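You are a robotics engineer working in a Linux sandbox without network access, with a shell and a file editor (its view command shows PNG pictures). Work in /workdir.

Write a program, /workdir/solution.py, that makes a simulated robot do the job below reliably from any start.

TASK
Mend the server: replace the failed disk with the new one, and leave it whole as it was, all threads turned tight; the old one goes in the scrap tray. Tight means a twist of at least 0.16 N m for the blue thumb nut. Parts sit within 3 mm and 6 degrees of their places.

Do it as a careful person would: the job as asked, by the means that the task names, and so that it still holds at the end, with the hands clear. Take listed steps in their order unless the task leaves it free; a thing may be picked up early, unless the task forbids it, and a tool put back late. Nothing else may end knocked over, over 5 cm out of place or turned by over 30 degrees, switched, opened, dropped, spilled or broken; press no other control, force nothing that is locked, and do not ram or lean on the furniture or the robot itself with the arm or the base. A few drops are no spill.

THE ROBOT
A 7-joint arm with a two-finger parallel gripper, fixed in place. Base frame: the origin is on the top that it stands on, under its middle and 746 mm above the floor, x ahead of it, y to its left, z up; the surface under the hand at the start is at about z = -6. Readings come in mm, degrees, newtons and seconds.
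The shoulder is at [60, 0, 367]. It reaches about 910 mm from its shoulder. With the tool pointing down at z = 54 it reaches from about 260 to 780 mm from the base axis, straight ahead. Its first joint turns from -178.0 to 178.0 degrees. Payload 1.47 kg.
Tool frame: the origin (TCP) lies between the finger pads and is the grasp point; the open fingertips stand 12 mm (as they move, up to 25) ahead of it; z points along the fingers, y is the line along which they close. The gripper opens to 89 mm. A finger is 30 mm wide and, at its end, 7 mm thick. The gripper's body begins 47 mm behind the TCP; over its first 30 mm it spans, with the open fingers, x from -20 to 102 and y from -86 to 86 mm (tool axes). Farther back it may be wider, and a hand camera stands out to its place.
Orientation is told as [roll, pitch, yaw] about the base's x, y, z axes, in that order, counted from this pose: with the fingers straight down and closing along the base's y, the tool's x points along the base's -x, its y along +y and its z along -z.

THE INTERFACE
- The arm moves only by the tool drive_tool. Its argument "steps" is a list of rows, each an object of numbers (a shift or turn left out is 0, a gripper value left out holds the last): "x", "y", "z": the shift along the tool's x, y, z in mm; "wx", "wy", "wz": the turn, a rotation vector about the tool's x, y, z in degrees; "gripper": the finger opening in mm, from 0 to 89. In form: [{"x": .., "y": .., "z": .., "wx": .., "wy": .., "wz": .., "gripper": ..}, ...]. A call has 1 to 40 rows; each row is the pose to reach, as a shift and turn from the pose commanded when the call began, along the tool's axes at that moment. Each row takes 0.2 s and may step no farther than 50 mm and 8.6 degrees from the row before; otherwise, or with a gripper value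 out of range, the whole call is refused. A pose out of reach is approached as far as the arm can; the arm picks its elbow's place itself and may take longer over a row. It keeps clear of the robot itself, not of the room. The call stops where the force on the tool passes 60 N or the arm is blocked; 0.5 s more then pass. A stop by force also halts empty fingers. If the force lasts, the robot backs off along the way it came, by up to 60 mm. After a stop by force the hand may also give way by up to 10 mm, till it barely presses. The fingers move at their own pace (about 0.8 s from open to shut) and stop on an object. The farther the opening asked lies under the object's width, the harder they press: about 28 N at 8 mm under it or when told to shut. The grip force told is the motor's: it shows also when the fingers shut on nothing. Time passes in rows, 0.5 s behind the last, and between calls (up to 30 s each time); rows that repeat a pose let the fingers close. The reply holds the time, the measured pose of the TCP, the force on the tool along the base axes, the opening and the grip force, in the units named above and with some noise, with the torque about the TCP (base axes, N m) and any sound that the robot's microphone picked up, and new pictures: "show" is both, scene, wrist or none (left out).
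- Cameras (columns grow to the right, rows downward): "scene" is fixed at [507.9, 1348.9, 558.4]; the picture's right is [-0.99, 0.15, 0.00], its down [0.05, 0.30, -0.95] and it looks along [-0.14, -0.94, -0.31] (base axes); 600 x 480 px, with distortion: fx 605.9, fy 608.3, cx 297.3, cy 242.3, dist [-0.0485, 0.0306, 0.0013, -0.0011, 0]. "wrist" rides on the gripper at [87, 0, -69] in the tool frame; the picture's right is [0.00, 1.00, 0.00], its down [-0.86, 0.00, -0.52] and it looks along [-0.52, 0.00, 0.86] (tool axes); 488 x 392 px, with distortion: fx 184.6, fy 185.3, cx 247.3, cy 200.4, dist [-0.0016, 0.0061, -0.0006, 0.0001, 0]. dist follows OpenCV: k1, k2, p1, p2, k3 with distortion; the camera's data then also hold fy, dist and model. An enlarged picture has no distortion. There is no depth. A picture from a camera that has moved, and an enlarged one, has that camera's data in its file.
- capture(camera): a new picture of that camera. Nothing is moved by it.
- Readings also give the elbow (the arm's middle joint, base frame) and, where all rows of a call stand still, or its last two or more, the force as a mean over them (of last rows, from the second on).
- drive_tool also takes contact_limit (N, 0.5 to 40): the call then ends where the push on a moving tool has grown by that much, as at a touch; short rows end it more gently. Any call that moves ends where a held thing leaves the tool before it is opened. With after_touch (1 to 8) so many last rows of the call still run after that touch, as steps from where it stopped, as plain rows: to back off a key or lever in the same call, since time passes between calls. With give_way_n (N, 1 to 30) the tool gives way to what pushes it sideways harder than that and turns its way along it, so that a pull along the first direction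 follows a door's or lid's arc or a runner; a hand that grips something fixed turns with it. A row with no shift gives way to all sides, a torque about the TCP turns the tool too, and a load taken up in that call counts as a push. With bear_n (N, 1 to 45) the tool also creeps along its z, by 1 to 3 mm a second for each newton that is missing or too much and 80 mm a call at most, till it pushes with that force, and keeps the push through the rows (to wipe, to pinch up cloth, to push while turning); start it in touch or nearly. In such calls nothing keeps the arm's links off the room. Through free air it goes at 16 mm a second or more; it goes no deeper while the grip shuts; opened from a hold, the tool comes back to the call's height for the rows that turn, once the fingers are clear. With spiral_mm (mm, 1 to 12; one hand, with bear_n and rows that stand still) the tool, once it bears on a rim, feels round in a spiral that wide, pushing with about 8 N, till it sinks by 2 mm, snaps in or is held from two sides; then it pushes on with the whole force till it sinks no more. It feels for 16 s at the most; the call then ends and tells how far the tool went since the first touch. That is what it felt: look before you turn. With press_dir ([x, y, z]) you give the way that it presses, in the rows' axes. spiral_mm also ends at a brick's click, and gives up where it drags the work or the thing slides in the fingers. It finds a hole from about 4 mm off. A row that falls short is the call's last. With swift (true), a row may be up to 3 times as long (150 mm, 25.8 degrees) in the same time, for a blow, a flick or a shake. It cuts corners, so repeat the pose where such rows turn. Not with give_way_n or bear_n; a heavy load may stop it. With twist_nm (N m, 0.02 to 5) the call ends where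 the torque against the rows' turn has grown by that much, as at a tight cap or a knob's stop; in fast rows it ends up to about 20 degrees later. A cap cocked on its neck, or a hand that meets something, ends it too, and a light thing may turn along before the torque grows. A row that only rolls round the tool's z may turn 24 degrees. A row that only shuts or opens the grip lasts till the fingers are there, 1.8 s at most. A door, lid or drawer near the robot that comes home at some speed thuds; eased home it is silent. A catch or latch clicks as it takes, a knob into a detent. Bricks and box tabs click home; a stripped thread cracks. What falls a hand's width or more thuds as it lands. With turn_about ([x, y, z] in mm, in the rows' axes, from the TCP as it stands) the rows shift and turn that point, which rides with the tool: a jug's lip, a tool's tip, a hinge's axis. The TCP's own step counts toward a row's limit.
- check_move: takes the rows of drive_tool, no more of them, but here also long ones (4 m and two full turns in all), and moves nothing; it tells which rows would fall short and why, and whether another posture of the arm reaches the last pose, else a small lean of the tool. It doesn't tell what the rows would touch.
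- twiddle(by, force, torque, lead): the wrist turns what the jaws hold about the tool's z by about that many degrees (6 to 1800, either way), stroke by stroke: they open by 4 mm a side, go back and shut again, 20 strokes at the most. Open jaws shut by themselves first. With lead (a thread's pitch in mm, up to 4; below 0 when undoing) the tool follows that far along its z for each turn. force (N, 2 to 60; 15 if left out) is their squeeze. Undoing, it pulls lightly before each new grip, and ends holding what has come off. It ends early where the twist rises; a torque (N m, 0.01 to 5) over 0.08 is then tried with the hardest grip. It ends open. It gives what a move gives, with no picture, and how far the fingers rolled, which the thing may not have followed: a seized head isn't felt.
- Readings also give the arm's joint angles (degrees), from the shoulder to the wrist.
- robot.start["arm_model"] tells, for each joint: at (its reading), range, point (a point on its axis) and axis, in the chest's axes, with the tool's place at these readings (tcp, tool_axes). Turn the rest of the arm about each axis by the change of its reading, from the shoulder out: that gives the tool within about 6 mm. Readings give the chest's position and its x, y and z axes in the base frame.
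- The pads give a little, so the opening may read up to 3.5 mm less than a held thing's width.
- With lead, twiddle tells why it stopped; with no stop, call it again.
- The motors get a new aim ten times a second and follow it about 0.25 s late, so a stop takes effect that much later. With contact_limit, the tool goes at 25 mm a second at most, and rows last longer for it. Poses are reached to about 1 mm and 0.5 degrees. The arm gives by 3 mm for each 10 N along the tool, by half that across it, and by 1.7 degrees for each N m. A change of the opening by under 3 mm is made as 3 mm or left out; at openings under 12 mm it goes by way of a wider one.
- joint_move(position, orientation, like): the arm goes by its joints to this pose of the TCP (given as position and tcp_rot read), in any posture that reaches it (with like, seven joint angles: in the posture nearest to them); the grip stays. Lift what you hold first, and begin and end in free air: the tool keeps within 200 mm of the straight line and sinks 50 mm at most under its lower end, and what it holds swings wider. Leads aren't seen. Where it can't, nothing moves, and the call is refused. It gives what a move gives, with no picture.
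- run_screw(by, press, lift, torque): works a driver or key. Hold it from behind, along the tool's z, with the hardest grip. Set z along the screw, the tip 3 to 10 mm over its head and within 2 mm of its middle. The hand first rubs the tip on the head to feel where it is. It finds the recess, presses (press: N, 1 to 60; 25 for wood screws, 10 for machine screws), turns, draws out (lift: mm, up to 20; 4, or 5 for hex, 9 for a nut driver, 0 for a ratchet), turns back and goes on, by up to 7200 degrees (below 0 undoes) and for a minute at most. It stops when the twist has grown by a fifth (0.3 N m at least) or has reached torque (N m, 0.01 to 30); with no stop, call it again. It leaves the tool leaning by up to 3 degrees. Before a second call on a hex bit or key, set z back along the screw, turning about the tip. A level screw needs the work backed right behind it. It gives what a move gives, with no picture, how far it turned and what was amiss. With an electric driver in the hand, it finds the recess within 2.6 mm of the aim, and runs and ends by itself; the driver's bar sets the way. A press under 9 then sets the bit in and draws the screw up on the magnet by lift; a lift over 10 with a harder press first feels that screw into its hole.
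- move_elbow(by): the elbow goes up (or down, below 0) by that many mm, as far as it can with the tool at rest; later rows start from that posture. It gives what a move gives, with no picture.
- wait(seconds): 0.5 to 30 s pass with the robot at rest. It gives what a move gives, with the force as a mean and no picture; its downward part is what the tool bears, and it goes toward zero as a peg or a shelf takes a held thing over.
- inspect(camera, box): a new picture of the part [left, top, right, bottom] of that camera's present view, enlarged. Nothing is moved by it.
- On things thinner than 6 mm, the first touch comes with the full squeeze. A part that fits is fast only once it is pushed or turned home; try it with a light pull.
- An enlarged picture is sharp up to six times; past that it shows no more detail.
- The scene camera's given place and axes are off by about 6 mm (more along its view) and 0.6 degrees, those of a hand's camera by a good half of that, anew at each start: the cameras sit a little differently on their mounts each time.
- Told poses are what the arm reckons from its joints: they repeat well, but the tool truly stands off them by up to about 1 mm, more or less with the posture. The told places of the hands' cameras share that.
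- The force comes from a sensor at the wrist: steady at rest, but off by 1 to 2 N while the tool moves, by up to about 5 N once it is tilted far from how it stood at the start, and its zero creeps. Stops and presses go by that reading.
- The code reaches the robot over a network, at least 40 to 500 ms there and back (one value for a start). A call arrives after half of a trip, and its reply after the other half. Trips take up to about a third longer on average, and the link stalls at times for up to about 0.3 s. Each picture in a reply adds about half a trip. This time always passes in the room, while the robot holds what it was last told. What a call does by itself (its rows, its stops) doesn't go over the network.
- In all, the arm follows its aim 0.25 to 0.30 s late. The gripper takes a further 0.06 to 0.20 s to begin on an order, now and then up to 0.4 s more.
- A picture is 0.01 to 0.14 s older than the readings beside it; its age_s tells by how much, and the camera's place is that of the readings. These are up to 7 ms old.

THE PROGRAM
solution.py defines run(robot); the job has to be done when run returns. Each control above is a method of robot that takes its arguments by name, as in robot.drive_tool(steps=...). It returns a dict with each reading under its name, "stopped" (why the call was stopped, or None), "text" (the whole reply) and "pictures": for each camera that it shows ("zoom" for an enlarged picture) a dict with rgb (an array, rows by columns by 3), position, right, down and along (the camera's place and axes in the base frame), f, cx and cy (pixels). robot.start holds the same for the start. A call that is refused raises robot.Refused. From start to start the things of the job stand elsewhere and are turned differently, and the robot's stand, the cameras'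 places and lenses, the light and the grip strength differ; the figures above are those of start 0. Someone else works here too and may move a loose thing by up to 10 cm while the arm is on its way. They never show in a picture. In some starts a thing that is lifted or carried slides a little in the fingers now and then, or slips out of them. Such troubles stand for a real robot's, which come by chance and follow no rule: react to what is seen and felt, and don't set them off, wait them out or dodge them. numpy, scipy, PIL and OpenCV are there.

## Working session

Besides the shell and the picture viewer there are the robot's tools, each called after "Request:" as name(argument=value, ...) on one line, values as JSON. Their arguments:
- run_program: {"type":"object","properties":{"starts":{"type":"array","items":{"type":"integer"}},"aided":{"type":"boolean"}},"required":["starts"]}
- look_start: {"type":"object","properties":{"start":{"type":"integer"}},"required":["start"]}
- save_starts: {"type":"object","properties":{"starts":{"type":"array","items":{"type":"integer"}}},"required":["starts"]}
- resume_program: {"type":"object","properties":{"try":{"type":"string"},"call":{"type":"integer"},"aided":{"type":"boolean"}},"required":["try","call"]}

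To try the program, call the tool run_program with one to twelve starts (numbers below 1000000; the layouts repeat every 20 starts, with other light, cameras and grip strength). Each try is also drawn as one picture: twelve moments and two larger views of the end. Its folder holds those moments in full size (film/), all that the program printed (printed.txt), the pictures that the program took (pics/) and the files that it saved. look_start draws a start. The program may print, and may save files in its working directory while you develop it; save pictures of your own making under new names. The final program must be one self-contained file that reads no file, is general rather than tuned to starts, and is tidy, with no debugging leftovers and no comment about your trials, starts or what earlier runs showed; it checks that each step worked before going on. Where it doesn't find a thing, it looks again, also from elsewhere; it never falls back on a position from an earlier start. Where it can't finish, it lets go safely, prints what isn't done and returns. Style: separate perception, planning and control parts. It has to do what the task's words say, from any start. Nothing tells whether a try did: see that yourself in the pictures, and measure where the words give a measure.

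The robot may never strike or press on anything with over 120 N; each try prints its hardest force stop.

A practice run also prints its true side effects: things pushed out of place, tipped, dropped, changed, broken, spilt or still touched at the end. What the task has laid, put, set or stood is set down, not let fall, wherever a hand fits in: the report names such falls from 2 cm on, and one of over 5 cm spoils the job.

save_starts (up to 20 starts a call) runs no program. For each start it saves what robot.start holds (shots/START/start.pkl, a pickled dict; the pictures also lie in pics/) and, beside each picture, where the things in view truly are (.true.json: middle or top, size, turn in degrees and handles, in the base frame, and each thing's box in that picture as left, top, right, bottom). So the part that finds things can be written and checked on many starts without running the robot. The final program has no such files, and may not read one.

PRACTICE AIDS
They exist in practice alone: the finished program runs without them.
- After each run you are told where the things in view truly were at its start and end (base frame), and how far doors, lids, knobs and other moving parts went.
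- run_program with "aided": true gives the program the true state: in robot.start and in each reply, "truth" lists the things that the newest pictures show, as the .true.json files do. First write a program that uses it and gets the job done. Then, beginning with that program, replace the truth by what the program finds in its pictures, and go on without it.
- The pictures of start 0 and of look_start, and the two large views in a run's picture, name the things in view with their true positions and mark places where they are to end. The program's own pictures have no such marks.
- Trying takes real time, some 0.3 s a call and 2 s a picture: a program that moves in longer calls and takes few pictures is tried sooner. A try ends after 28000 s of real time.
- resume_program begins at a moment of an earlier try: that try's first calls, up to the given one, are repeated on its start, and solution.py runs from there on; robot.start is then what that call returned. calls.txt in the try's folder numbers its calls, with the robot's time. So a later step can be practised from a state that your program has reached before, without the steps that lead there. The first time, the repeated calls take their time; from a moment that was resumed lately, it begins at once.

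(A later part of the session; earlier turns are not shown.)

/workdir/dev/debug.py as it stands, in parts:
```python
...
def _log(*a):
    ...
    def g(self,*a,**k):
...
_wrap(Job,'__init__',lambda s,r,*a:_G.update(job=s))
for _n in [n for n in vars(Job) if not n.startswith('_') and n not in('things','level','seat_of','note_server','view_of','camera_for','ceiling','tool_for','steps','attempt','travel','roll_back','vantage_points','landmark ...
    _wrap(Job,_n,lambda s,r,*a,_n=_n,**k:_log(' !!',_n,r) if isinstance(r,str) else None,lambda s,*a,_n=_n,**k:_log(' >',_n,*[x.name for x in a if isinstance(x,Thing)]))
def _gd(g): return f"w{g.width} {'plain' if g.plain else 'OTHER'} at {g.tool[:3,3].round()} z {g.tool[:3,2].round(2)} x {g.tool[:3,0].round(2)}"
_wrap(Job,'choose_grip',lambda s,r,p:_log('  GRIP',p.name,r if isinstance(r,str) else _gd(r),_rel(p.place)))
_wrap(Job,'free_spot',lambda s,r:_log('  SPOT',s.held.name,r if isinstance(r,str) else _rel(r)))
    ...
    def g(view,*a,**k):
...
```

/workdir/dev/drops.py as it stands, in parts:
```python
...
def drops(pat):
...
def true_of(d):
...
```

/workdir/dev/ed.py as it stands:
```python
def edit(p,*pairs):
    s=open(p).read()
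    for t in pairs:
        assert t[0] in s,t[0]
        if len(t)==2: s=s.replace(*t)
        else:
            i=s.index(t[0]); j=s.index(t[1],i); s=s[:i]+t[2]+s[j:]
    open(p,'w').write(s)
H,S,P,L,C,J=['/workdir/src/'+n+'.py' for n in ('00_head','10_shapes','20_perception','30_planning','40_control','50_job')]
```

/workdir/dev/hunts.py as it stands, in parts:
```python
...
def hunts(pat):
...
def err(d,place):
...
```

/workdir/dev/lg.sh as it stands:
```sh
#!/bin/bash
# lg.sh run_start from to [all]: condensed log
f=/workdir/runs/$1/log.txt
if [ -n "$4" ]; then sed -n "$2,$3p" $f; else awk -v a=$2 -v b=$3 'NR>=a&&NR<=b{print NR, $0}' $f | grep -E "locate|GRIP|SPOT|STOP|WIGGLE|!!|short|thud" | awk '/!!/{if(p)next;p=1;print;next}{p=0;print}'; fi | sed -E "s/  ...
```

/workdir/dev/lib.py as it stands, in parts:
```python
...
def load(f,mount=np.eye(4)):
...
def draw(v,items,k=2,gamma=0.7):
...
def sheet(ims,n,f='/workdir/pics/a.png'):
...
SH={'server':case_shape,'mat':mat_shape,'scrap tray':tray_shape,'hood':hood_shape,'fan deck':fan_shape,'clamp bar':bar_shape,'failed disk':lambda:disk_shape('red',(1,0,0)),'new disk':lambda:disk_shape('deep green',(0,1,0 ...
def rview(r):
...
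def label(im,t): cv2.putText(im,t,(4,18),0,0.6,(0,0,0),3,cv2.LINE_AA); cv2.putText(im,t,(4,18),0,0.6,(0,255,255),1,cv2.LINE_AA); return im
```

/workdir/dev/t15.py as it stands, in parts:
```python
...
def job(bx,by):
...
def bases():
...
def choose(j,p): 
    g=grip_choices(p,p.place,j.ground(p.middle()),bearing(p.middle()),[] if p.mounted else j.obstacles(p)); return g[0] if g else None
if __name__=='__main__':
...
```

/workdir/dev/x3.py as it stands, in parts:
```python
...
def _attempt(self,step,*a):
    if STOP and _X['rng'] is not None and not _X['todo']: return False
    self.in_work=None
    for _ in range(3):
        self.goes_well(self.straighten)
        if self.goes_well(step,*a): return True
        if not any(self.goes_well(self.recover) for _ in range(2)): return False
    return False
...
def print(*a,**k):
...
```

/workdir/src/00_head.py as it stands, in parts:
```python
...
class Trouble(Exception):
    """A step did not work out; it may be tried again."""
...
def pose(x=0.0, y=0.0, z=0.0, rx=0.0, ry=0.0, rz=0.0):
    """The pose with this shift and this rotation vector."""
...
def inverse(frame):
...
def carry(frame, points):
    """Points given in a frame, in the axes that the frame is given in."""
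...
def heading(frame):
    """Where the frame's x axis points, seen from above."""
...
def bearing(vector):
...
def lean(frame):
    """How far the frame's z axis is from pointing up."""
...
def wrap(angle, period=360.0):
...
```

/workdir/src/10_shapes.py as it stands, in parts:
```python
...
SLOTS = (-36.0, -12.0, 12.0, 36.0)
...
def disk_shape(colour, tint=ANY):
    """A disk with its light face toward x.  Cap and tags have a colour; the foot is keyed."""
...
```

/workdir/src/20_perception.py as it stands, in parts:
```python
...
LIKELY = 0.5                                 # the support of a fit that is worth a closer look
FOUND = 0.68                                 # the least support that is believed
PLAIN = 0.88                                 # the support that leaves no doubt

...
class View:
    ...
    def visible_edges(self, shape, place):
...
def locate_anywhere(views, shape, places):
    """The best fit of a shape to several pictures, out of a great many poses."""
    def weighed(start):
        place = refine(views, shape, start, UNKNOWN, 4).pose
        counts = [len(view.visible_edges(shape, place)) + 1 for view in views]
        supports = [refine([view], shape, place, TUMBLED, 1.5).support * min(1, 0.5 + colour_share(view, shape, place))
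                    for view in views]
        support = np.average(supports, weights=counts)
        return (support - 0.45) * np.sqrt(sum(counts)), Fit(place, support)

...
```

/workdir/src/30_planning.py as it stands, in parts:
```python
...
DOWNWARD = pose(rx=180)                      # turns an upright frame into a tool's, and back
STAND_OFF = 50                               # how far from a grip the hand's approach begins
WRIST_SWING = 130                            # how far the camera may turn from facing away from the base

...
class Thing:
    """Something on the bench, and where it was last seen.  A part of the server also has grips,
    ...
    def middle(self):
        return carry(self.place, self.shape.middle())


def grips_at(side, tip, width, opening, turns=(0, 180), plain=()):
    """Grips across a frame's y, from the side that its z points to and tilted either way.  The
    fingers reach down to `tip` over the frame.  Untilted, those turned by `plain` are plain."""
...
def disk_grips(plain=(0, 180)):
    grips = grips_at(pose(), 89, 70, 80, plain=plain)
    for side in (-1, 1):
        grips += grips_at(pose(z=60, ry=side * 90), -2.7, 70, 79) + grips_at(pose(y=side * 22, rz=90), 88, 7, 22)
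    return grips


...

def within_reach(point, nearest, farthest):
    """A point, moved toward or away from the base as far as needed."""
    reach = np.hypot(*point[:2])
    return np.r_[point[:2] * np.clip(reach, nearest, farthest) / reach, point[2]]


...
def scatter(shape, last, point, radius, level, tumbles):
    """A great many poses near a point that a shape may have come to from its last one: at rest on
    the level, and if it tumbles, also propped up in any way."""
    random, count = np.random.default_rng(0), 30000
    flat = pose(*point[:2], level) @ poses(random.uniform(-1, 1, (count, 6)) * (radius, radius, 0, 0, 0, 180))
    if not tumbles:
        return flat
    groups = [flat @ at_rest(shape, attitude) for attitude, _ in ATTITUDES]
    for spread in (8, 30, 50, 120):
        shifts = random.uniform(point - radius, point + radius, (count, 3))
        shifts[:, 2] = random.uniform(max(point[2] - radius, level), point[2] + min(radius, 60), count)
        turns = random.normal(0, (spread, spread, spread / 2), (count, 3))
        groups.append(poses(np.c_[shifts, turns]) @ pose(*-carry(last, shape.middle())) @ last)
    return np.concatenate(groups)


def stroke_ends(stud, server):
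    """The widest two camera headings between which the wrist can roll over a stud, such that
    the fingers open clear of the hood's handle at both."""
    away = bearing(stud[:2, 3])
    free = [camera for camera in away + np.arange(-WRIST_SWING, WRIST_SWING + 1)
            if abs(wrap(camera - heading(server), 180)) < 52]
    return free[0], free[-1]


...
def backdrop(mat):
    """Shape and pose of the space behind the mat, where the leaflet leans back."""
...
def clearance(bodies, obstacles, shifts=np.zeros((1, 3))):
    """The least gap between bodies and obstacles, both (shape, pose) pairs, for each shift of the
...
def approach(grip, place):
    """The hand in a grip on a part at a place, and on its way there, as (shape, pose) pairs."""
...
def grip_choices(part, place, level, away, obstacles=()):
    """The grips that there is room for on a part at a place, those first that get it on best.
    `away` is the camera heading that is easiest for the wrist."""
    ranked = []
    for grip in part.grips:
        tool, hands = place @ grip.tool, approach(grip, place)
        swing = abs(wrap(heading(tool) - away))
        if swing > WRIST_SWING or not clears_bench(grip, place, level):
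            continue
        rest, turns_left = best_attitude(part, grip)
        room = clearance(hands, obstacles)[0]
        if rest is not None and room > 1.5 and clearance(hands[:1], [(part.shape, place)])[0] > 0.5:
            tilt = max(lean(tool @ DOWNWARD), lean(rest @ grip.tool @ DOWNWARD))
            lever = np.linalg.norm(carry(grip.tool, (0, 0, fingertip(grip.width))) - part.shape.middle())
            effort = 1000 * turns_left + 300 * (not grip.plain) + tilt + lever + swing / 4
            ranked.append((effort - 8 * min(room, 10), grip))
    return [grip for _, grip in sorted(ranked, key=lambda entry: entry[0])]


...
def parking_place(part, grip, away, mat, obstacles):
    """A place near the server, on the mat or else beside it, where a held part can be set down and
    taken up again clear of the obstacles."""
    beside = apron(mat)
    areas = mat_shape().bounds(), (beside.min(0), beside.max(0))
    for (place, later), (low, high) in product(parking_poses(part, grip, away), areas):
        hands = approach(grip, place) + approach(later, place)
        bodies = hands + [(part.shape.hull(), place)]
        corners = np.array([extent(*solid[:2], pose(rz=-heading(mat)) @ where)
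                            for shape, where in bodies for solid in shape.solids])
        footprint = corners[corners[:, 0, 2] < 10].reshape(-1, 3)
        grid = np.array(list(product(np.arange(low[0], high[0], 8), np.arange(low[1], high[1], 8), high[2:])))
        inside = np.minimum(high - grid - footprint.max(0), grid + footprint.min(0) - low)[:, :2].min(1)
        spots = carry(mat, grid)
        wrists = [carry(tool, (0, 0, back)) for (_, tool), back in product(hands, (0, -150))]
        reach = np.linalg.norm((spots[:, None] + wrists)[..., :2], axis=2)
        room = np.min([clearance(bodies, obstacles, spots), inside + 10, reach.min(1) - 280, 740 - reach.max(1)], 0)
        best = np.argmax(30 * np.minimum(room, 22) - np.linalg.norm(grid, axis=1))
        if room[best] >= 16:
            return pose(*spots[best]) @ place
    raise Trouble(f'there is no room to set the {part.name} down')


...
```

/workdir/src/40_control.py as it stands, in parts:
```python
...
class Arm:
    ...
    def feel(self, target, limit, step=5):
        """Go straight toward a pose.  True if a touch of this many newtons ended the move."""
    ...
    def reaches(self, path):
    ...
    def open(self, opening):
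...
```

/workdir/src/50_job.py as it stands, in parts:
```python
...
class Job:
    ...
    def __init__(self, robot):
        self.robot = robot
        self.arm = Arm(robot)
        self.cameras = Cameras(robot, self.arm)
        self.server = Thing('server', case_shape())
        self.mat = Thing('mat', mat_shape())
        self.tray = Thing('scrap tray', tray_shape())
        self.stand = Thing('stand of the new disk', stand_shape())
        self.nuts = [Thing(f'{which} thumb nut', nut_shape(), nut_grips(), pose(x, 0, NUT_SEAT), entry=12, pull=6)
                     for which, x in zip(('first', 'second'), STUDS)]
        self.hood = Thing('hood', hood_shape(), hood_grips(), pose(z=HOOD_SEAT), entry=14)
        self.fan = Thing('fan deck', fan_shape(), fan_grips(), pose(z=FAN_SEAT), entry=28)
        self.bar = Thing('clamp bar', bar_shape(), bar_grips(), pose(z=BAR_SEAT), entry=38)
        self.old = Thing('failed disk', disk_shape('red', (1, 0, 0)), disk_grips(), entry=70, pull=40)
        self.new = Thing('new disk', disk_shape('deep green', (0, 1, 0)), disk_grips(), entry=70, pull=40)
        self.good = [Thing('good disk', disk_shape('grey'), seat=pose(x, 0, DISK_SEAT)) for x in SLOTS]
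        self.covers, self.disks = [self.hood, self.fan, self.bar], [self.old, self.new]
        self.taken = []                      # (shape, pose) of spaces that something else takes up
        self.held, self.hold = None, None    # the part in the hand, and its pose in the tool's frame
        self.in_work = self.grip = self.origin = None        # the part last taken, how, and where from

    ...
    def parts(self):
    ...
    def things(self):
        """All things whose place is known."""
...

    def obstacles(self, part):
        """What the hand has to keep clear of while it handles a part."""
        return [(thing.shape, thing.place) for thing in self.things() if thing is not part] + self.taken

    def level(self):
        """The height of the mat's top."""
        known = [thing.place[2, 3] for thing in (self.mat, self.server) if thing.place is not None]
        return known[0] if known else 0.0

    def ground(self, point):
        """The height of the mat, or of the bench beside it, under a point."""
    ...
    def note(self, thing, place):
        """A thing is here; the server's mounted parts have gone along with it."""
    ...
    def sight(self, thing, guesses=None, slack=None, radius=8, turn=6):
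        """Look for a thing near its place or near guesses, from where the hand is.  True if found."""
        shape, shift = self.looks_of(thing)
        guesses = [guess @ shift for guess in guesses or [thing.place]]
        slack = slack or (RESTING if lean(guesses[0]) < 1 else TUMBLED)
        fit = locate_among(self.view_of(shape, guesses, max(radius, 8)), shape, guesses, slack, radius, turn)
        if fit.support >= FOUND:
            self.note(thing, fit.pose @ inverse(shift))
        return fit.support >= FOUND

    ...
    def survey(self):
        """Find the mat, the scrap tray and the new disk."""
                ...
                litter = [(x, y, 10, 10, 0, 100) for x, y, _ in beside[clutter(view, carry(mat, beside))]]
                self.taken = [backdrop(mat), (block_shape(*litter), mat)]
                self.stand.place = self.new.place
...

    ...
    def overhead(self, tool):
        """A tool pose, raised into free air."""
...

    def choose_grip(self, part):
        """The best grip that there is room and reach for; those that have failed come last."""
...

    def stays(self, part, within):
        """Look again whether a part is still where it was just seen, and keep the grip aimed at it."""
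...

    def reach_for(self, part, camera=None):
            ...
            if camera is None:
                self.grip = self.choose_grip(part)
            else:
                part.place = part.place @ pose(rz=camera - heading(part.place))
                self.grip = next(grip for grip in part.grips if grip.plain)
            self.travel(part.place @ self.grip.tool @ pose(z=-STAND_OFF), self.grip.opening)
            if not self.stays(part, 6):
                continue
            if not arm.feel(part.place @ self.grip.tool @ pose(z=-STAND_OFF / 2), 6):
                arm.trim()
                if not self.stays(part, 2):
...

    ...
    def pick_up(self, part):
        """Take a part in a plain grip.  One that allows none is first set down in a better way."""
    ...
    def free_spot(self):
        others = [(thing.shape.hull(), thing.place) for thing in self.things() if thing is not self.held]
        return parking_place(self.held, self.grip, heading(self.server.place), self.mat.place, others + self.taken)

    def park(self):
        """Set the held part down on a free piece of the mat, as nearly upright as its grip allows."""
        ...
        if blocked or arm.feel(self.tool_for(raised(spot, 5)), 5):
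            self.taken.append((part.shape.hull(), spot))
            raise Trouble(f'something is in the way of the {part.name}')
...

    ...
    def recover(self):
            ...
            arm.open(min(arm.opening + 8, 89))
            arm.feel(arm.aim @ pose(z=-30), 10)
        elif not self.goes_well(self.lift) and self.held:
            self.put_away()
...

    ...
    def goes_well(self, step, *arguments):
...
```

```bash
cd /workdir && python3 dev/hunts.py 026 | sed 's/  */ /g; s/\. / /g'; for s in 4 6 7 8 9 10; do echo -n "$s: "; grep -n "FORCED\|left the tool" runs/026_start$s/log.txt | cut -d: -f1 | tr '\n' ' '; wc -l < runs/026_start$s/log.txt; done
```

```text
26.3.27 hood r 170 0.93 ok ([177, 55, 36], 0)
26.3.30 hood r 20 0.97 ok ([177, 55, 36], 0)
26.3.63 failed r 60 0.45 BAD[ -79 -123 33.]-1 ([43, 168, 9], 95)
26.3.66 failed r 170 0.90 ok ([43, 168, 9], 95)
26.3.69 failed r 20 0.81 ok ([43, 168, 9], 95)
26.3.98 new di r 170 0.73 ok ([-152, 18, 55], 3)
26.3.101 new di r 20 0.73 ok ([-152, 18, 55], 3)
26.3.117 clamp r 170 0.91 ok ([-143, -100, 5], 0)
26.3.120 clamp r 20 1.00 ok ([-143, -100, 5], 0)
26.4.27 hood r 170 0.88 ok ([-237, 28, 38], 180)
26.4.30 hood r 20 0.87 ok ([-237, 28, 38], 180)
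26.5.47 clamp r 60 0.35 BAD[ 53 133 52.]-85 ([-52, -121, 4], 180)
26.5.50 clamp r 170 0.81 BAD[-1 2 -1.]-16 ([-52, -121, 4], 180)
26.5.53 clamp r 20 0.71 ok ([-52, -121, 4], 180)
26.5.98 new di r 60 0.71 ok ([-12, 6, 126], 8)
26.5.101 new di r 20 0.73 ok ([-12, 6, 126], 8)
26.5.132 hood r 170 0.96 ok ([9, 189, 34], 0)
26.5.135 hood r 20 0.94 ok ([9, 189, 34], 0)
26.6.34 fan de r 60 0.81 BAD[ 8 -268 -13.]-73 ([5, 216, -1], 180)
26.6.37 fan de r 20 0.68 ? None
26.6.42 fan de r 170 0.46 BAD[187 -97 31.]-58 ([5, 216, -1], 180)
26.6.45 fan de r 190 0.77 BAD[ 323 -227 17.]-111 ([5, 216, -1], 180)
26.6.48 fan de r 20 0.56 ? None
26.6.51 fan de r 190 0.76 BAD[-1 0 0.]-178 ([5, 216, -1], 180)
26.6.54 fan de r 20 0.86 ok ([5, 216, -1], 180)
26.6.72 fan de r 170 0.81 ok ([2, 179, -1], 0)
26.6.75 fan de r 20 0.94 ok ([2, 179, -1], 0)
26.6.109 new di r 170 0.76 ok ([-150, 21, 53], 0)
26.6.112 new di r 20 0.70 ok ([-150, 21, 53], 0)
26.6.136 fan de r 170 0.78 ok ([56, 204, 0], 0)
26.6.139 fan de r 20 0.94 ok ([56, 204, 0], 0)
26.6.147 fan de r 60 0.90 BAD[ 4 -135 -25.]108 ([-9, 86, 6], 0)
26.7.46 clamp r 170 0.87 ok ([-150, -88, 4], 0)
26.7.49 clamp r 20 0.96 ok ([-150, -88, 4], 0)
26.7.76 new di r 170 0.51 ok ([148, 90, 51], 180)
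26.7.79 new di r 20 0.64 ok ([148, 90, 51], 180)
26.7.82 new di r 190 0.47 BAD[ -62 -161 -11.]-13 ([148, 90, 51], 180)
26.7.85 new di r 190 0.46 ok ([148, 90, 51], 180)
26.7.88 new di r 190 0.45 BAD[-67 174 -5.]-4 ([148, 90, 51], 180)
26.7.91 new di r 190 0.56 BAD[-252 92 4.]-10 ([148, 90, 51], 180)
26.7.94 new di r 20 0.43 BAD[-256 102 -15.]-8 ([148, 90, 51], 180)
26.7.97 new di r 170 0.63 ok ([148, 90, 51], 180)
26.7.100 new di r 20 0.64 ok ([148, 90, 51], 180)
26.7.103 new di r 190 0.52 BAD[ -75 -173 -27.]-23 ([148, 90, 51], 180)
26.7.106 new di r 20 0.30 BAD[ -68 -167 -33.]-52 ([148, 90, 51], 180)
26.7.109 new di r 190 0.57 BAD[ -25 -108 -50.]-20 ([148, 90, 51], 180)
26.7.112 new di r 20 0.23 BAD[ -10 -128 -70.]-15 ([148, 90, 51], 180)
26.7.115 new di r 190 0.29 BAD[-118 161 -13.]-77 ([148, 90, 51], 180)
26.7.118 new di r 190 0.52 BAD[-252 77 13.]-10 ([148, 90, 51], 180)
26.7.121 new di r 20 0.33 BAD[-258 98 -20.]-9 ([148, 90, 51], 180)
26.8.41 clamp r 170 1.00 ok ([157, 108, 3], 0)
26.8.44 clamp r 20 0.97 ok ([157, 108, 3], 0)
26.8.61 failed r 170 0.81 ok ([144, 68, 8], 87)
26.8.64 failed r 20 0.88 ok ([144, 68, 8], 87)
26.9.34 fan de r 170 0.74 ok ([1, 191, -1], 0)
26.9.37 fan de r 20 0.87 ok ([1, 191, -1], 0)
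26.9.92 fan de r 170 0.74 ok ([2, 178, -1], 0)
26.9.95 fan de r 20 0.89 ok ([2, 178, -1], 0)
26.9.102 fan de r 170 0.76 ok ([2, 177, -1], 0)
26.9.105 fan de r 20 0.89 ok ([2, 177, -1], 0)
26.9.112 fan de r 170 0.72 ok ([75, 220, -2], 0)
26.9.115 fan de r 20 0.87 ok ([75, 220, -2], 0)
26.10.58 failed r 60 0.46 BAD[100 97 54.]83 ([-146, -84, 13], 95)
26.10.61 failed r 170 0.79 ok ([-146, -84, 13], 95)
26.10.64 failed r 20 0.85 ok ([-146, -84, 13], 95)
4: 176 177 243
6: 210 211 355 356 357 358 535 536 699 700 781
7: 158 159 160 161 278 279 419 420 523
8: 266 267 358 405
9: 217 218 297 298 299 300 524 525 526 527 564 565 566 567 568 569 628 629 630 631 632 633 646
10: 217 218 343 395
```

```bash
cd /workdir && dev/lg.sh 026_start4 195 243 all | grep -v "> " | cut -c1-150 | head -24; echo; dev/lg.sh 026_start9 545 564 all | grep -v "> "| cut -c1-150; dev/lg.sh 026_start9 585 628 all | grep -v "> "| cut -c1-150 | tail -12;  dev/lg.sh 026_start6 345 355 all | grep -v "> "| cut -c1-150
```

```text
 352 among v033 hood sup 0.94 at [-237 28 78 -25 179] 0.5s
 352 check every row is in reach
 352 GRIP hood w2 OTHER at [-6 -42 -4] z [0.71 0 0.71] x [0.71 -0 -0.71] [-237 28 78 -25 179]
 364 among v034 hood sup 0.98 at [-236 27 78 -25 179] 0.3s
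 367 among v035 hood sup 0.93 at [-236 27 78 -25 178] 0.4s
 375 held v036 hood sup 1.00 at [-235 27 119 -24 178] 0.1s
 375 SPOT hood [70 -191 68 -0 90]
 390 held v037 hood sup 0.92 at [70 -191 114 -0 90] 0.1s
 399 !! let_go Trouble(the arm fell short of its aim)
 399 !! park Trouble(the arm fell short of its aim)
 399 !! pick_up Trouble(the arm fell short of its aim)
 399 !! retrieve Trouble(the arm fell short of its aim)
 399 !! recover Trouble(the arm fell short of its aim)
 402 !! recover Trouble(the arm fell short of its aim)
 404 !! withdraw Trouble(the arm fell short of its aim)
 404 end

 814 among v098 fan deck sup 0.96 at [2 178 -7 -173 0] 0.5s
 814 among v099 fan deck sup 0.95 at [2 178 -7 -173 0] 0.3s
 814 check every row is in reach
 814 GRIP fan deck w48 plain at [0 0 25] z [0 0 -1] x [-1 0 0] [2 178 -7 -173 0]
 824 among v100 fan deck sup 0.99 at [2 177 -7 -173 0] 0.3s
 827 among v101 fan deck sup 0.97 at [2 177 -7 -173 0] 0.3s
 893 among v109 fan deck sup 0.97 at [1 177 -7 -172 0] 0.6s
 893 check every row is in reach
 893 GRIP fan deck w48 plain at [0 0 25] z [0 0 -1] x [-1 0 0] [1 177 -7 -172 0]
 903 among v110 fan deck sup 0.10 at [6 175 -7 178 0] 0.6s
 906 among v111 fan deck sup 0.07 at [8 177 -7 -174 0] 0.8s
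 916 anywhere v112 fan deck sup 0.72 at [74 220 -0 -172 2] 27.2s
 944 anywhere v115 fan deck sup 0.87 at [75 221 -1 -172 0] 17.4s
 962 among v118 fan deck sup 0.96 at [75 220 -8 -172 0] 0.3s
 962 check every row is in reach
 962 GRIP fan deck w48 plain at [0 0 25] z [0 0 -1] x [-1 0 0] [75 220 -8 -172 0]
 971 among v119 fan deck sup 0.99 at [75 219 -8 -172 0] 0.3s
 975 among v120 fan deck sup 0.98 at [75 219 -8 -172 0] 0.3s
 647 held v071 fan deck sup 0.97 at [-0 190 40 -0 0] 0.0s
 647 SPOT fan deck [0 190 -5 -0 0]
```

```bash
cd /workdir && A() { dev/lg.sh $1 $2 $3 all | grep -v " > " | cut -c1-150; }; A 026_start4 212 240 | grep send; echo; A 026_start9 553 564;  A 026_start9 618 628 | tail -6;  A 026_start6 340 355
```

```text
 373 send 4 {x: 7, z: -7.1} {cl: 10} -> [-225 68 89 -25 134] F [0, 1, -1] g 1 j -47 21 55 156 -83 63 166 
 375 send 7 {x: 23, y: 0, z: -23.1} {cl: 10} -> [-225 68 123 -25 134] F [0, 1, -2] g 1 j -52 7 62 159 -73 55 157 
 378 send 8 {x: 120, y: 4, z: -121.0} -> [-226 69 293 -25 134] F [0, 1, -2] g 1 j -18 -38 33 160 -30 60 107 
 381 send 16 {x: 256, y: 71, z: 257, wx: 1, wy: -87, wz: -27.2} -> [71 -148 294 -0 135] F [0, -1, -1] g 1 j -57 67 -15 21 10 137 -6 
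 383 send 5 {x: 17, z: 17.8} {cl: 8} -> [73 -148 271 -0 135] F [0, -1, -0] g 1 j -57 61 -8 35 4 128 -4 
 390 send 30 {x: 104, z: 106.4} {cl: 8} -> [75 -149 121 -0 135] F [0, -0, -0] g 1 j -56 66 -8 50 5 108 -4 
 392 send 9 {x: 28, z: 29, wx: -0, wy: -0.3} {cl: 5} -> [73 -150 80 0 135] F [0, -1, -0] g 1 j -56 72 -8 48 5 106 -4 
 395 send 10 {x: 10, z: 10.7} {cl: 4} -> [73 -149 72 0 135] F [0, -1, 1] g 1 j -56 73 -8 47 5 106 -4 STOP 8: touch 
 396 send 1 {gripper: 22.0} -> [73 -150 72 0 135] F [0, -1, 1] g 22 j -56 73 -8 47 5 106 -4 
 398 send 5 {z: -25.0} {cl: 8} -> [90 -149 90 0 135] F [0, -1, 1] g 22 j -58 84 -7 21 4 119 -3 
 399 send 3 {x: -7, z: -32.1} -> [90 -149 90 0 135] F [0, -1, 1] g 22 j -58 84 -7 22 4 119 -3 
 401 send 1 {gripper: 30.0} -> [90 -149 90 0 135] F [0, -1, 1] g 30 j -58 84 -7 22 4 119 -3 
 402 send 7 {z: -30.0} {cl: 10} -> [90 -150 93 0 135] F [0, -1, 1] g 30 j -58 84 -7 22 4 118 -3 

 817 send 3 {x: -0, y: 0, wz: -6.8} -> [2 179 211 6 179] F [0, -0, -0] g 59 j -18 -13 3 151 1 43 -22 
 824 send 29 {z: 144.2} {cl: 8} -> [2 178 67 6 179] F [0, -0, -0] g 59 j -17 14 2 153 -3 13 -19 
 824 among v100 fan deck sup 0.99 at [2 177 -7 -173 0] 0.3s
 826 send 6 {y: 0, z: 25.4} {cl: 6} -> [2 177 42 6 179] F [0, -0, -0] g 59 j -17 20 1 152 -3 8 -19 
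 827 send 1 {y: -0.3} -> [2 177 42 6 179] F [0, -0, -0] g 59 j -17 20 1 152 -4 8 -19 
 827 among v101 fan deck sup 0.97 at [2 177 -7 -173 0] 0.3s
 831 send 9 {z: 25.1} {cl: 5} -> [2 177 17 6 179] F [0, -0, -0] g 59 j -16 26 0 151 -4 4 -19 
 832 send 1 {gripper: 36.0} -> [2 177 17 6 179] F [-0, -0, 2] g 48 j -16 26 0 151 -4 4 -19 
 834 send 4 {z: -10.0} {cl: 10} -> [2 177 27 6 179] F [0, -0, -0] g 48 j -16 23 1 151 -4 5 -19 
 835 send 8 {z: -37.8} {cl: 10} -> [3 178 30 6 179] F [-0, -0, 0] g 35 j -16 23 1 151 -4 6 -19 STOP 1: the held thing left the tool 
 975 send 1 {x: -0, z: 0.7} -> [75 220 41 7 179] F [0, -0, -0] g 60 j -12 26 5 139 -8 15 -8 
 975 among v120 fan deck sup 0.98 at [75 219 -8 -172 0] 0.3s
 978 send 9 {z: 25.0} {cl: 5} -> [74 219 17 7 179] F [0, -0, -0] g 60 j -12 31 3 138 -8 12 -8 
 980 send 1 {gripper: 36.0} -> [74 219 17 7 179] F [-0, -0, 1] g 48 j -12 31 3 138 -8 12 -8 
 981 send 4 {z: -10.0} {cl: 10} -> [74 219 26 7 179] F [0, -0, -2] g 48 j -12 29 4 139 -8 13 -8 
 983 send 8 {z: -37.6} {cl: 10} -> [74 219 64 7 179] F [0, -0, -0] g 35 j -14 22 6 140 -7 18 -9 STOP 8: the held thing left the tool 
 635 send 29 {x: -0, z: 143, wz: 0.3} {cl: 8} -> [-0 190 68 0 179] F [0, -0, 0] g 59 j -21 28 29 135 -33 24 32 
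 635 among v069 fan deck sup 1.00 at [-0 191 -6 -0 0] 0.3s
 638 send 6 {z: 25.2} {cl: 6} -> [-0 190 43 0 179] F [-0, -0, 0] g 59 j -18 32 24 133 -37 21 35 
 639 send 1 {y: -0.5} -> [-0 191 43 -0 179] F [0, 0, 0] g 59 j -17 32 24 134 -37 20 36 
 639 among v070 fan deck sup 0.97 at [-0 191 -6 -0 0] 0.5s
 642 send 9 {z: 25.2} {cl: 5} -> [0 190 18 -0 179] F [0, -0, 0] g 59 j -14 36 20 132 -40 18 39 
 643 send 1 {gripper: 36.0} -> [-0 190 18 -0 179] F [-0, -0, 0] g 48 j -14 36 20 132 -40 18 39 
 645 send 4 {z: -10.0} {cl: 10} -> [-1 190 28 -0 179] F [0, -0, -1] g 48 j -15 34 21 133 -39 19 38 
 647 send 8 {z: -37.2} {cl: 10} -> [-0 190 65 -0 179] F [0, 0, -1] g 48 j -20 28 27 135 -33 23 33 
 647 held v071 fan deck sup 0.97 at [-0 190 40 -0 0] 0.0s
 647 SPOT fan deck [0 190 -5 -0 0]
 650 send 7 {y: 0, z: -148, wy: 0, wz: -0.4} -> [-0 190 212 0 179] F [-0, -0, -0] g 35 j -35 2 47 135 -2 43 10 STOP 7: the held thing left the tool th
```

```bash
cd /workdir && grep -c "check " runs/026_start8/log.txt runs/026_start10/log.txt; grep "check " runs/026_start8/log.txt | tail -2; grep "check " runs/026_start10/log.txt | tail -1; python3 dev/show.py 3 026_start8:64,65 026_start10:64,65 026_start6:147 026_start7:80; python3 -c "
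import pickle,numpy as np
m=pickle.load(open('shots/0/start.pkl','rb'))['arm_model']; print(m)"
```

```text
runs/026_start8/log.txt:6
runs/026_start10/log.txt:6
  494.3 check every row is in reach
  513.7 check every row is in reach
  439.3 check every row is in reach
{'at': [43.76, -2.23, 7.27, 105.47, 0.32, 76.73, -129.02], 'range': [[-175.0, 175.0], [-116.0, 118.0], [-175.0, 175.0], [-3.0, 181.0], [-175.0, 175.0], [-95.0, 178.0], [-175.0, 175.0]], 'point': [[60.0, 0.0, 0.0], [60.0, 0.0, 0.0], [51.8, -7.9, 292.8], [84.8, 32.9, 294.8], [305.7, 305.9, 291.7], [305.7, 305.9, 291.7], [353.5, 364.9, 194.8]], 'axis': [[0.0, 0.0, 1.0], [-0.6916, 0.7223, 0.0], [-0.0281, -0.0269, 0.9992], [-0.7774, 0.629, -0.0049], [0.6132, 0.7559, -0.2293], [-0.7766, 0.63, 0.0004], [-0.0002, 0.0005, -1.0]], 'slides': [False, False, False, False, False, False, False], 'tcp': [353.5, 365.0, 45.0], 'tool_axes': [[-1.0, 0.0006, 0.0002], [0.0006, 1.0, 0.0005], [-0.0002, 0.0005, -1.0]]}
```

View /workdir/pics/a.png

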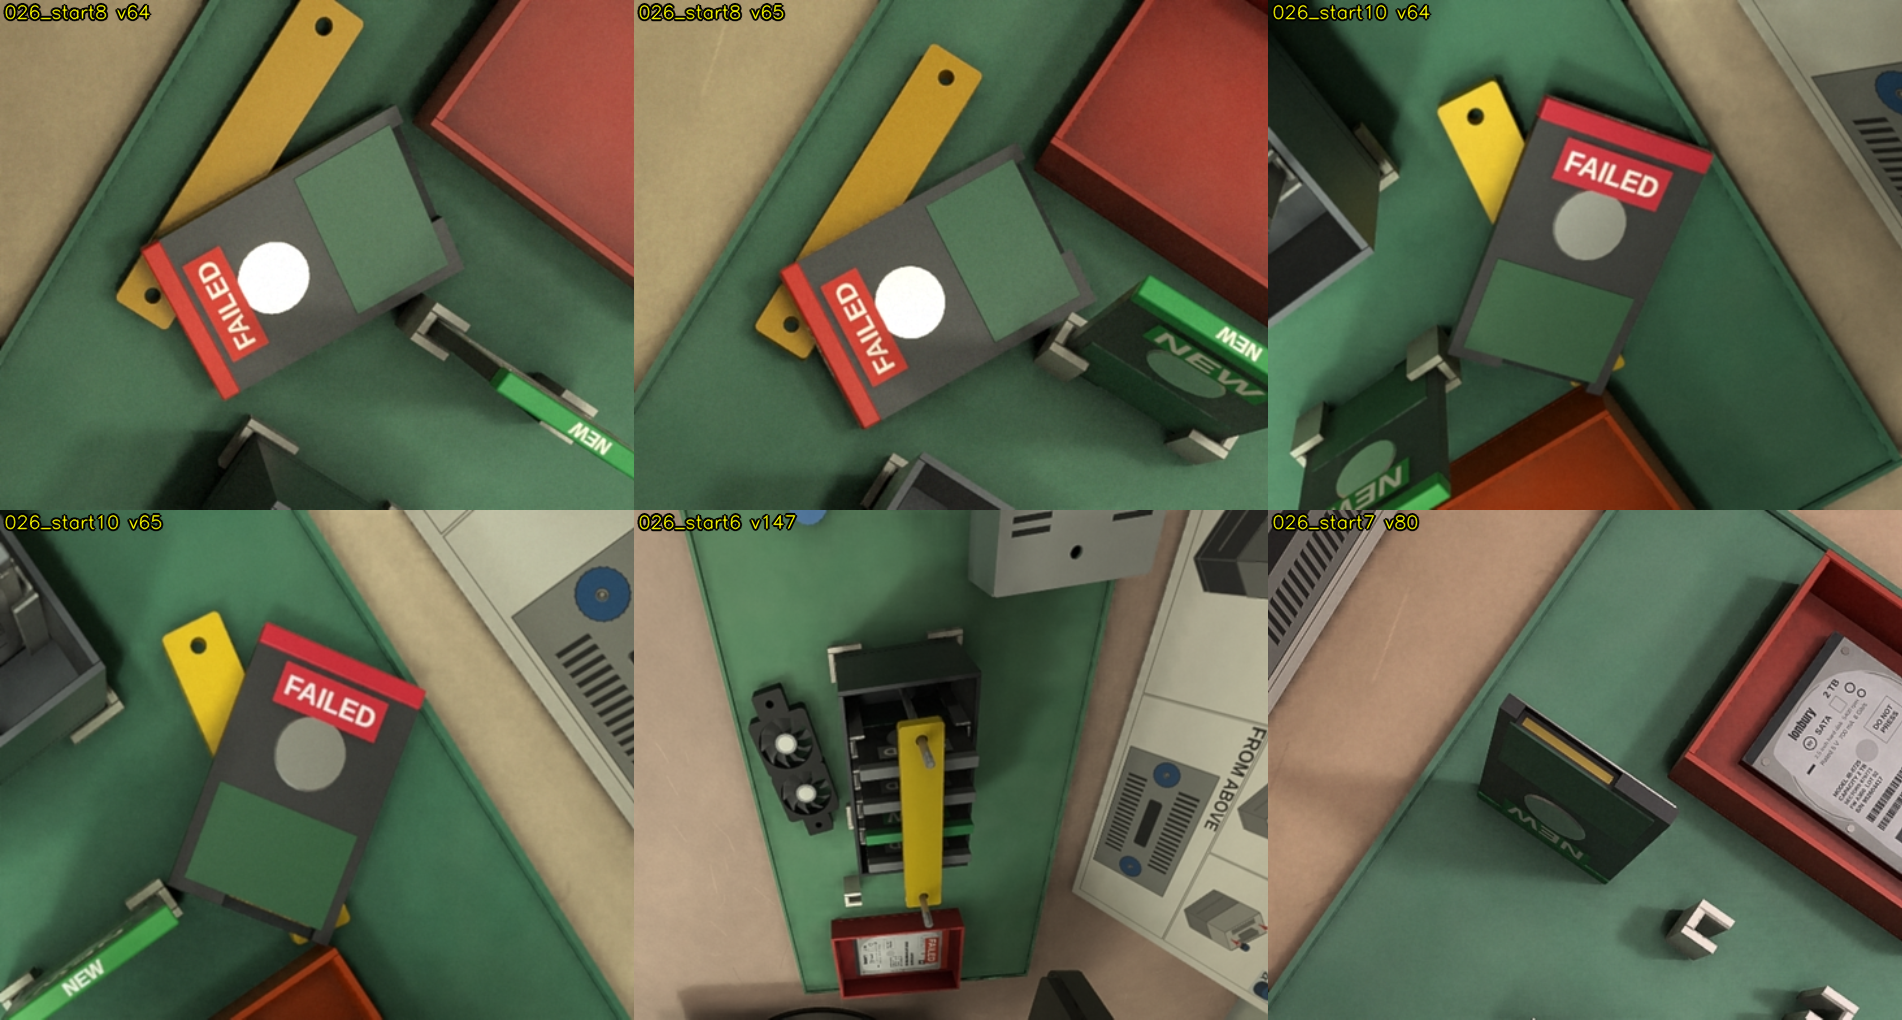

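```bash
cd /workdir && python3 - <<'EOF'
exec(open('/workdir/dev/ed.py').read())
edit(L,("        shifts[:, 2] = random.uniform(max(point[2] - radius, level), point[2] + min(radius, 60), count)\n",
"        shifts[:, 2] = random.uniform(*np.maximum(point[2] + (-radius, min(radius, 60)), level), count)\n"),
("        grips += grips_at(pose(z=60, ry=side * 90), -2.7, 70, 79) + grips_at(pose(y=side * 22, rz=90), 88, 7, 22)\n",
"        grips += grips_at(pose(y=side * 22, rz=90), 88, 7, 22)\n        for z in (30, 60, 90):\n            grips += grips_at(pose(z=z, ry=side * 90), -2.7, 70, 79)\n"),
("def within_reach(","""def stretch(tool, shifts):
    \"\"\"How far the wrist is from the shoulder, for each shift of a tool pose.\"\"\"
    x, y, z = carry(inverse(tool), SHOULDER - shifts).T
    return np.hypot(np.hypot(x, y) - 76, z + 247)


def within_reach("""),
("STAND_OFF = 50 ","SHOULDER = (60.0, 0.0, 367.0)\nSTAND_OFF = 50 "),
("        wrists = [carry(tool","        best = np.argmax",'''        reach = np.array([stretch(tool, spots) for _, tool in hands])
        from_base = np.linalg.norm(spots[:, :2], axis=1)
        room = np.min([clearance(bodies, obstacles, spots), inside + 10, from_base - 280, 630 - reach.max(0)], axis=0)
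'''))
edit(P,("        support = np.average(supports, weights=counts)\n","        support = np.average(supports, weights=counts) * min(1, np.mean(counts) / (0.25 * len(shape.edges)))\n"))
EOF
cat > dev/t16.py <<'EOF'
__name__='x'
exec(open('/workdir/dev/drops.py').read()); exec(open('/workdir/dev/hunts.py').read())
import os
cv2.setNumThreads(1)
k=1 if os.fork()==0 else 0
out=[]
for d in drops('023')[k::2]:
    d['t']=t=true_of(d)
    if not t: continue
    S=d['places']['server']; shape=SH[d['name']]()
    f=locate_anywhere([rview(v) for v in d['views']],shape,scatter(shape,d['last'],np.array(t['centre'],float),8,S[2,3],True)[::3])
    if err(d,f.pose)=='ok': out.append((d['id'],d['name'],f.pose,d['places']))
    else: print('bad',d['id'],d['name'],carry(inverse(S),t['centre']).round(),t['tilt'])
pickle.dump(out,open(f'/workdir/dev/poses{k}.pkl','wb'))
if not k: os.wait()
EOF
time OMP_NUM_THREADS=1 python3 dev/t16.py
cat > dev/t17.py <<'EOF'
__name__='x'
exec(open('/workdir/dev/hunts.py').read())
cases=sum([pickle.load(open(f'/workdir/dev/poses{k}.pkl','rb')) for k in (0,1)],[])
cases+=[(d['id'],d['name'],d['pose'],d['places']) for d in hunts('0') if d['scatter'][0][2]==20 and err(d,d['pose'])=='ok']
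GR={'hood':hood_grips,'fan deck':fan_grips,'clamp bar':bar_grips,'failed disk':disk_grips,'new disk':disk_grips}
SH['stand of the new disk']=stand_shape
def scene(name,place,places):
    S=places['server']; p=Thing(name,SH[name](),GR[name]()); p.place=place
    obs=[(SH[n](),q) for n,q in places.items() if n not in(name,'mat','good disk')]+[backdrop(places['mat'])]
    m=carry(inverse(S),p.middle()); slots=sorted(SLOTS,key=lambda x:abs(x-m[0]))[int('disk' in name and m[2]>60):]
    obs+=[(disk_shape('grey'),S@pose(x,0,14)) for x in slots]
    beside=(abs(carry(inverse(places['mat']),p.middle()))[:2]>(330,140)).any()
    return p,S[2,3]-6*beside,obs,m
if sys.argv[0].endswith('t17.py'):
  ok=[]
  for id,name,place,places in cases:
    p,level,obs,m=scene(name,place,places); g=grip_choices(p,place,level,bearing(p.middle()),obs)
    if g: ok.append(name[0]+('p' if g[0].plain else 'o'))
    else: print(id,name,m.round(),round(lean(place)),round(wrap(heading(place)-heading(places['server']),180)),'free:',len(grip_choices(p,place,level,bearing(p.middle()))))
  print(len(ok),*ok)
EOF
python3 dev/t17.py
```

```text
bad 23.2.4 failed disk [-11.  11. 108.] 62
bad 23.4.3 failed disk [12. -0. 69.] 0
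bad 23.7.1 hood [  0.   1. 122.] 0
bad 23.8.1 failed disk [13. -1. 68.] 0
bad 23.8.3 clamp bar [ 117. -177.   -0.] 180
bad 23.4.4 new disk [ 125. -102.    6.] 91
bad 23.8.2 new disk [13. -2. 68.] 0
bad 23.11.2 failed disk [-556.  -26.   -1.] 90
23.2.2 fan deck [ 1. 85.  7.] 179 1 free: 12
26.8.64 failed disk [144.  69.   8.] 86 -29 free: 39
49 co np fp hp cp no co fo cp cp hp fo fo np fp cp hp fp cp fp fp fp fp cp np fp fp hp hp fo np cp ho co np hp fo fp np fp cp no no cp fp fp fp fp fo
real	2m53.554s
user	5m19.937s
sys	0m17.433s
```

```bash
cd /workdir && cat > /tmp/c.py <<'EOF'
exec(open('/workdir/dev/t17.py').read())
exec(open('/workdir/dev/t15.py').read())
import itertools
rng=np.random.default_rng(0)
for SW in (130,168):
  WRIST_SWING=SW; res=[]
  for bx,by in list(bases())[:8]:
    j,case=job(bx,by)
    for p in j.nuts+j.covers[:1]:
        j.grip=choose(j,p); j.held=p; p.mounted=False; p.place=j.free_spot(); j.held=None
    j.fan.mounted=False; s=''
    for y,x,a in itertools.product((-80,-100,80,100,120),(-25,0,25),(0,)):
        j.fan.place=case@pose(x,y,0,rz=a); s+='.' if choose(j,j.fan) is None else 'o'; s+=' '*(x==25)
    print(SW,bx,by,s)
  for id,name,place,places in cases:
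    if id in('23.2.2','26.8.64'):
        p,level,obs,m=scene(name,place,places); print(id,len(grip_choices(p,place,level,bearing(p.middle()),obs)))
EOF
python3 /tmp/c.py
```

```text
130 472.0 -136.0 ... ... ... .oo ooo 
130 -422.0 -311.0 ... ... oo. oo. ooo 
130 499.0 -164.0 ... ... ... .oo ooo 
130 502.0 -133.0 ... ... ... .oo ooo 
130 -467.0 -185.0 oo. oo. oo. oo. ooo 
130 505.0 -259.0 ... ... ... .oo ooo 
130 487.0 -126.0 ... ... ... .oo ooo 
130 -439.0 -243.0 oo. oo. oo. oo. ooo 
23.2.2 0
26.8.64 0
168 472.0 -136.0 ... ... oo. ooo ooo 
168 -422.0 -311.0 ... ... oo. ooo ooo 
168 499.0 -164.0 ... ... oo. ooo ooo 
168 502.0 -133.0 ... ... oo. ooo ooo 
168 -467.0 -185.0 oo. oo. oo. ooo ooo 
168 505.0 -259.0 oo. oo. oo. ooo ooo 
168 487.0 -126.0 ... ... oo. ooo ooo 
168 -439.0 -243.0 oo. oo. oo. ooo ooo 
23.2.2 0
26.8.64 0
```

```bash
cd /workdir && python3 - <<'EOF'
exec(open('/workdir/dev/ed.py').read())
edit(L,("if swing > WRIST_SWING or not","if swing > WRIST_LIMIT or not"),
("WRIST_SWING = 130                            # how far the camera may turn from facing away from the base","WRIST_EASY, WRIST_LIMIT = 130, 165           # how far the camera turns from facing away from the base"),
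("np.arange(-WRIST_SWING, WRIST_SWING + 1)","np.arange(-WRIST_EASY, WRIST_EASY + 1)"),
("            effort = 1000 * turns_left + 300 * (not grip.plain) + tilt + lever + swing / 4\n",
 "            effort = 1000 * turns_left + 300 * (not grip.plain) + 1500 * (swing > WRIST_EASY)\n"),
("(effort - 8 * min(room, 10), grip)","(effort + tilt + lever + swing / 4 - 8 * min(room, 10), grip)"))
edit(P,("FOUND = 0.68 ","CONFIRMED = 0.62                             # the least support that is believed from several sides\nFOUND = 0.68 "),("# the least support that is believed\n","# the same from one side\n"))
edit(J,("                if fit.support >= FOUND:\n                    self.note(thing, (upr","                if fit.support >= CONFIRMED:\n                    self.note(thing, (upr"),
("        self.taken = []                      # (shape, pose) of spaces that something else takes up\n",
 "        self.fixtures = []                   # (shape, pose) of whatever else stands on the bench\n        self.no_parking = []                 # (shape, pose) of spaces to set nothing down in\n"),
("    def obstacles(self, part):","    def level",""),
("self.taken = [backdrop","self.fixtures = [backdrop"),("self.taken.append(","self.no_parking.append("),
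("        return parking_place(self.held, self.grip, heading(self.server.place), self.mat.place, others + self.taken)\n",
 "        obstacles = others + self.fixtures + self.no_parking\n        return parking_place(self.held, self.grip, heading(self.server.place), self.mat.place, obstacles)\n"),
("    def choose_grip(self","    def stays",'''    def grips_for(self, part, without=()):
        """The grips that there is room for on a part, or would be without some other parts."""
        others = [(thing.shape, thing.place) for thing in self.things() if thing not in (part, *without)]
        middle, obstacles = part.middle(), [] if part.mounted else others + self.fixtures
        return grip_choices(part, part.place, self.ground(middle), bearing(middle), obstacles)

    def choose_grip(self, part, without=()):
        """The best of those grips that is in reach, if any; those that have failed come last."""
        for grip in sorted(self.grips_for(part, without), key=part.failures):
            tool, near = (tool for _, tool in approach(grip, part.place))
            if (grip.plain or not part.mounted) and self.arm.reaches([self.overhead(near), near, tool]):
                return grip
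        return None

    def make_room(self, part):
        """Move aside the fewest loose parts that keep the hand from a part."""
        loose = [other for other in self.nuts + self.covers
                 if other is not part and not other.mounted and self.choose_grip(other)]
        for count in range(1, len(loose) + 1):
            for others in combinations(loose, count):
                grip = self.choose_grip(part, others)
                if grip:
                    self.no_parking += approach(grip, part.place)
                    for other in others:
                        self.pick_up(other)
                        self.park()
                    return
        raise Trouble(f'there is no way to grip the {part.name}')

'''),
("                self.grip = self.choose_grip(part)\n            else:","                grip = self.choose_grip(part)\n            else:"),
("                self.grip = next(grip for grip in part.grips if grip.plain)\n","""                grip = next(grip for grip in part.grips if grip.plain)
            if not grip:
                self.make_room(part)
                continue
            self.grip = grip
"""),
("            arm.feel(arm.aim @ pose(z=-30), 10)\n","            self.goes_well(arm.feel, arm.aim @ pose(z=-30), 10)\n"))
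edit(L,("        return carry(self.place, self.shape.middle())\n","""        return carry(self.place, self.shape.middle())

    def failures(self, grip):
        return sum(grip is other for other in self.failed_grips)
"""))
edit('/workdir/dev/debug.py',("'choose_grip')]","'choose_grip','grips_for')]"),("lambda s,r,p:_log('  GRIP',p.name,r if isinstance(r,str) else","lambda s,r,p,*a:_log('  GRIP',p.name,r if not isinstance(r,Grip) else"))
edit('/workdir/dev/t15.py',("g=grip_choices(p,p.place,j.ground(p.middle()),bearing(p.middle()),[] if p.mounted else j.obstacles(p))","g=j.grips_for(p)"))
edit('/workdir/dev/x3.py',("for _ in range(2)): return False","for _ in range(3)): return False"))
EOF
cat > dev/t18.py <<'EOF'
__name__='x'
exec(open('/workdir/dev/hunts.py').read())
import os
cv2.setNumThreads(1)
D=[d for d in hunts('0') if d['id'] in sys.argv[1:]]
k=1 if os.fork()==0 else 0
for d in D[k::2]:
    shape=SH[d['name']](); a,kw=d['scatter']; views=[rview(v) for v in d['views']]; t=time.time()
    f=locate_anywhere(views,shape,scatter(shape,*a,**kw))
    print(d['id'],d['name'][:6],'r',a[2],'%.2f->%.2f'%(d['support'],f.support),err(d,f.pose),'vis',[round(len(v.visible_edges(shape,f.pose))/len(shape.edges),2) for v in views],'%.0fs'%(time.time()-t),flush=True)
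if not k: os.wait()
EOF
OMP_NUM_THREADS=1 python3 dev/t18.py 25.0.66 26.6.34 26.6.37 26.6.42 26.6.45 26.6.51 26.6.147 26.7.79 26.5.101 26.3.101 26.5.53 26.9.37
```

```text
26.3.101 new di r 20 0.73->0.73 ok vis [0.6, 0.6, 0.62] 16s
25.0.66 failed r 170 0.42->0.42 BAD[-113.  186.   -0.]-11 vis [0.33, 0.19, 0.41] 17s
26.5.101 new di r 20 0.73->0.73 ok vis [0.58, 0.66, 0.66] 16s
26.5.53 clamp  r 20 0.71->0.71 ok vis [0.76, 0.76, 0.72] 17s
26.6.37 fan de r 20 0.68->0.68 ? vis [0.13, 0.0, 0.61] 15s
26.6.34 fan de r 60 0.81->0.77 BAD[   5. -267.  -18.]-73 vis [0.03, 0.0, 0.65] 17s
26.6.45 fan de r 190 0.77->0.77 BAD[ 323. -227.   17.]-111 vis [0.64, 0.65, 0.24] 16s
26.6.42 fan de r 170 0.46->0.46 BAD[187. -97.  31.]-58 vis [0.54, 0.53, 0.64] 16s
26.6.147 fan de r 60 0.90->0.26 BAD[   4. -135.  -25.]108 vis [0.0, 0.04, 0.17] 16s
26.6.51 fan de r 190 0.76->0.76 BAD[-1.  0.  0.]-178 vis [0.64, 0.64, 0.62] 16s
26.9.37 fan de r 20 0.87->0.87 ok vis [0.64, 0.62, 0.62] 14s
26.7.79 new di r 20 0.64->0.64 ok vis [0.6, 0.53, 0.6] 15s
```

```bash
cd /workdir && cat > dev/hshow.py <<'EOF'
__name__='x'
exec(open('/workdir/dev/hunts.py').read())
ims=[]
for d in hunts('0'):
    if d['id'] in sys.argv[1:]:
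        ims+=[label(draw(rview(v),[(SH[d['name']](),d['pose'])],k=1),d['id']+' %.2f'%d['support']) for v in d['views']]
sheet(ims,3)
EOF
python3 dev/hshow.py 26.6.37 26.6.45 26.6.42
```

```text
(no output)
```

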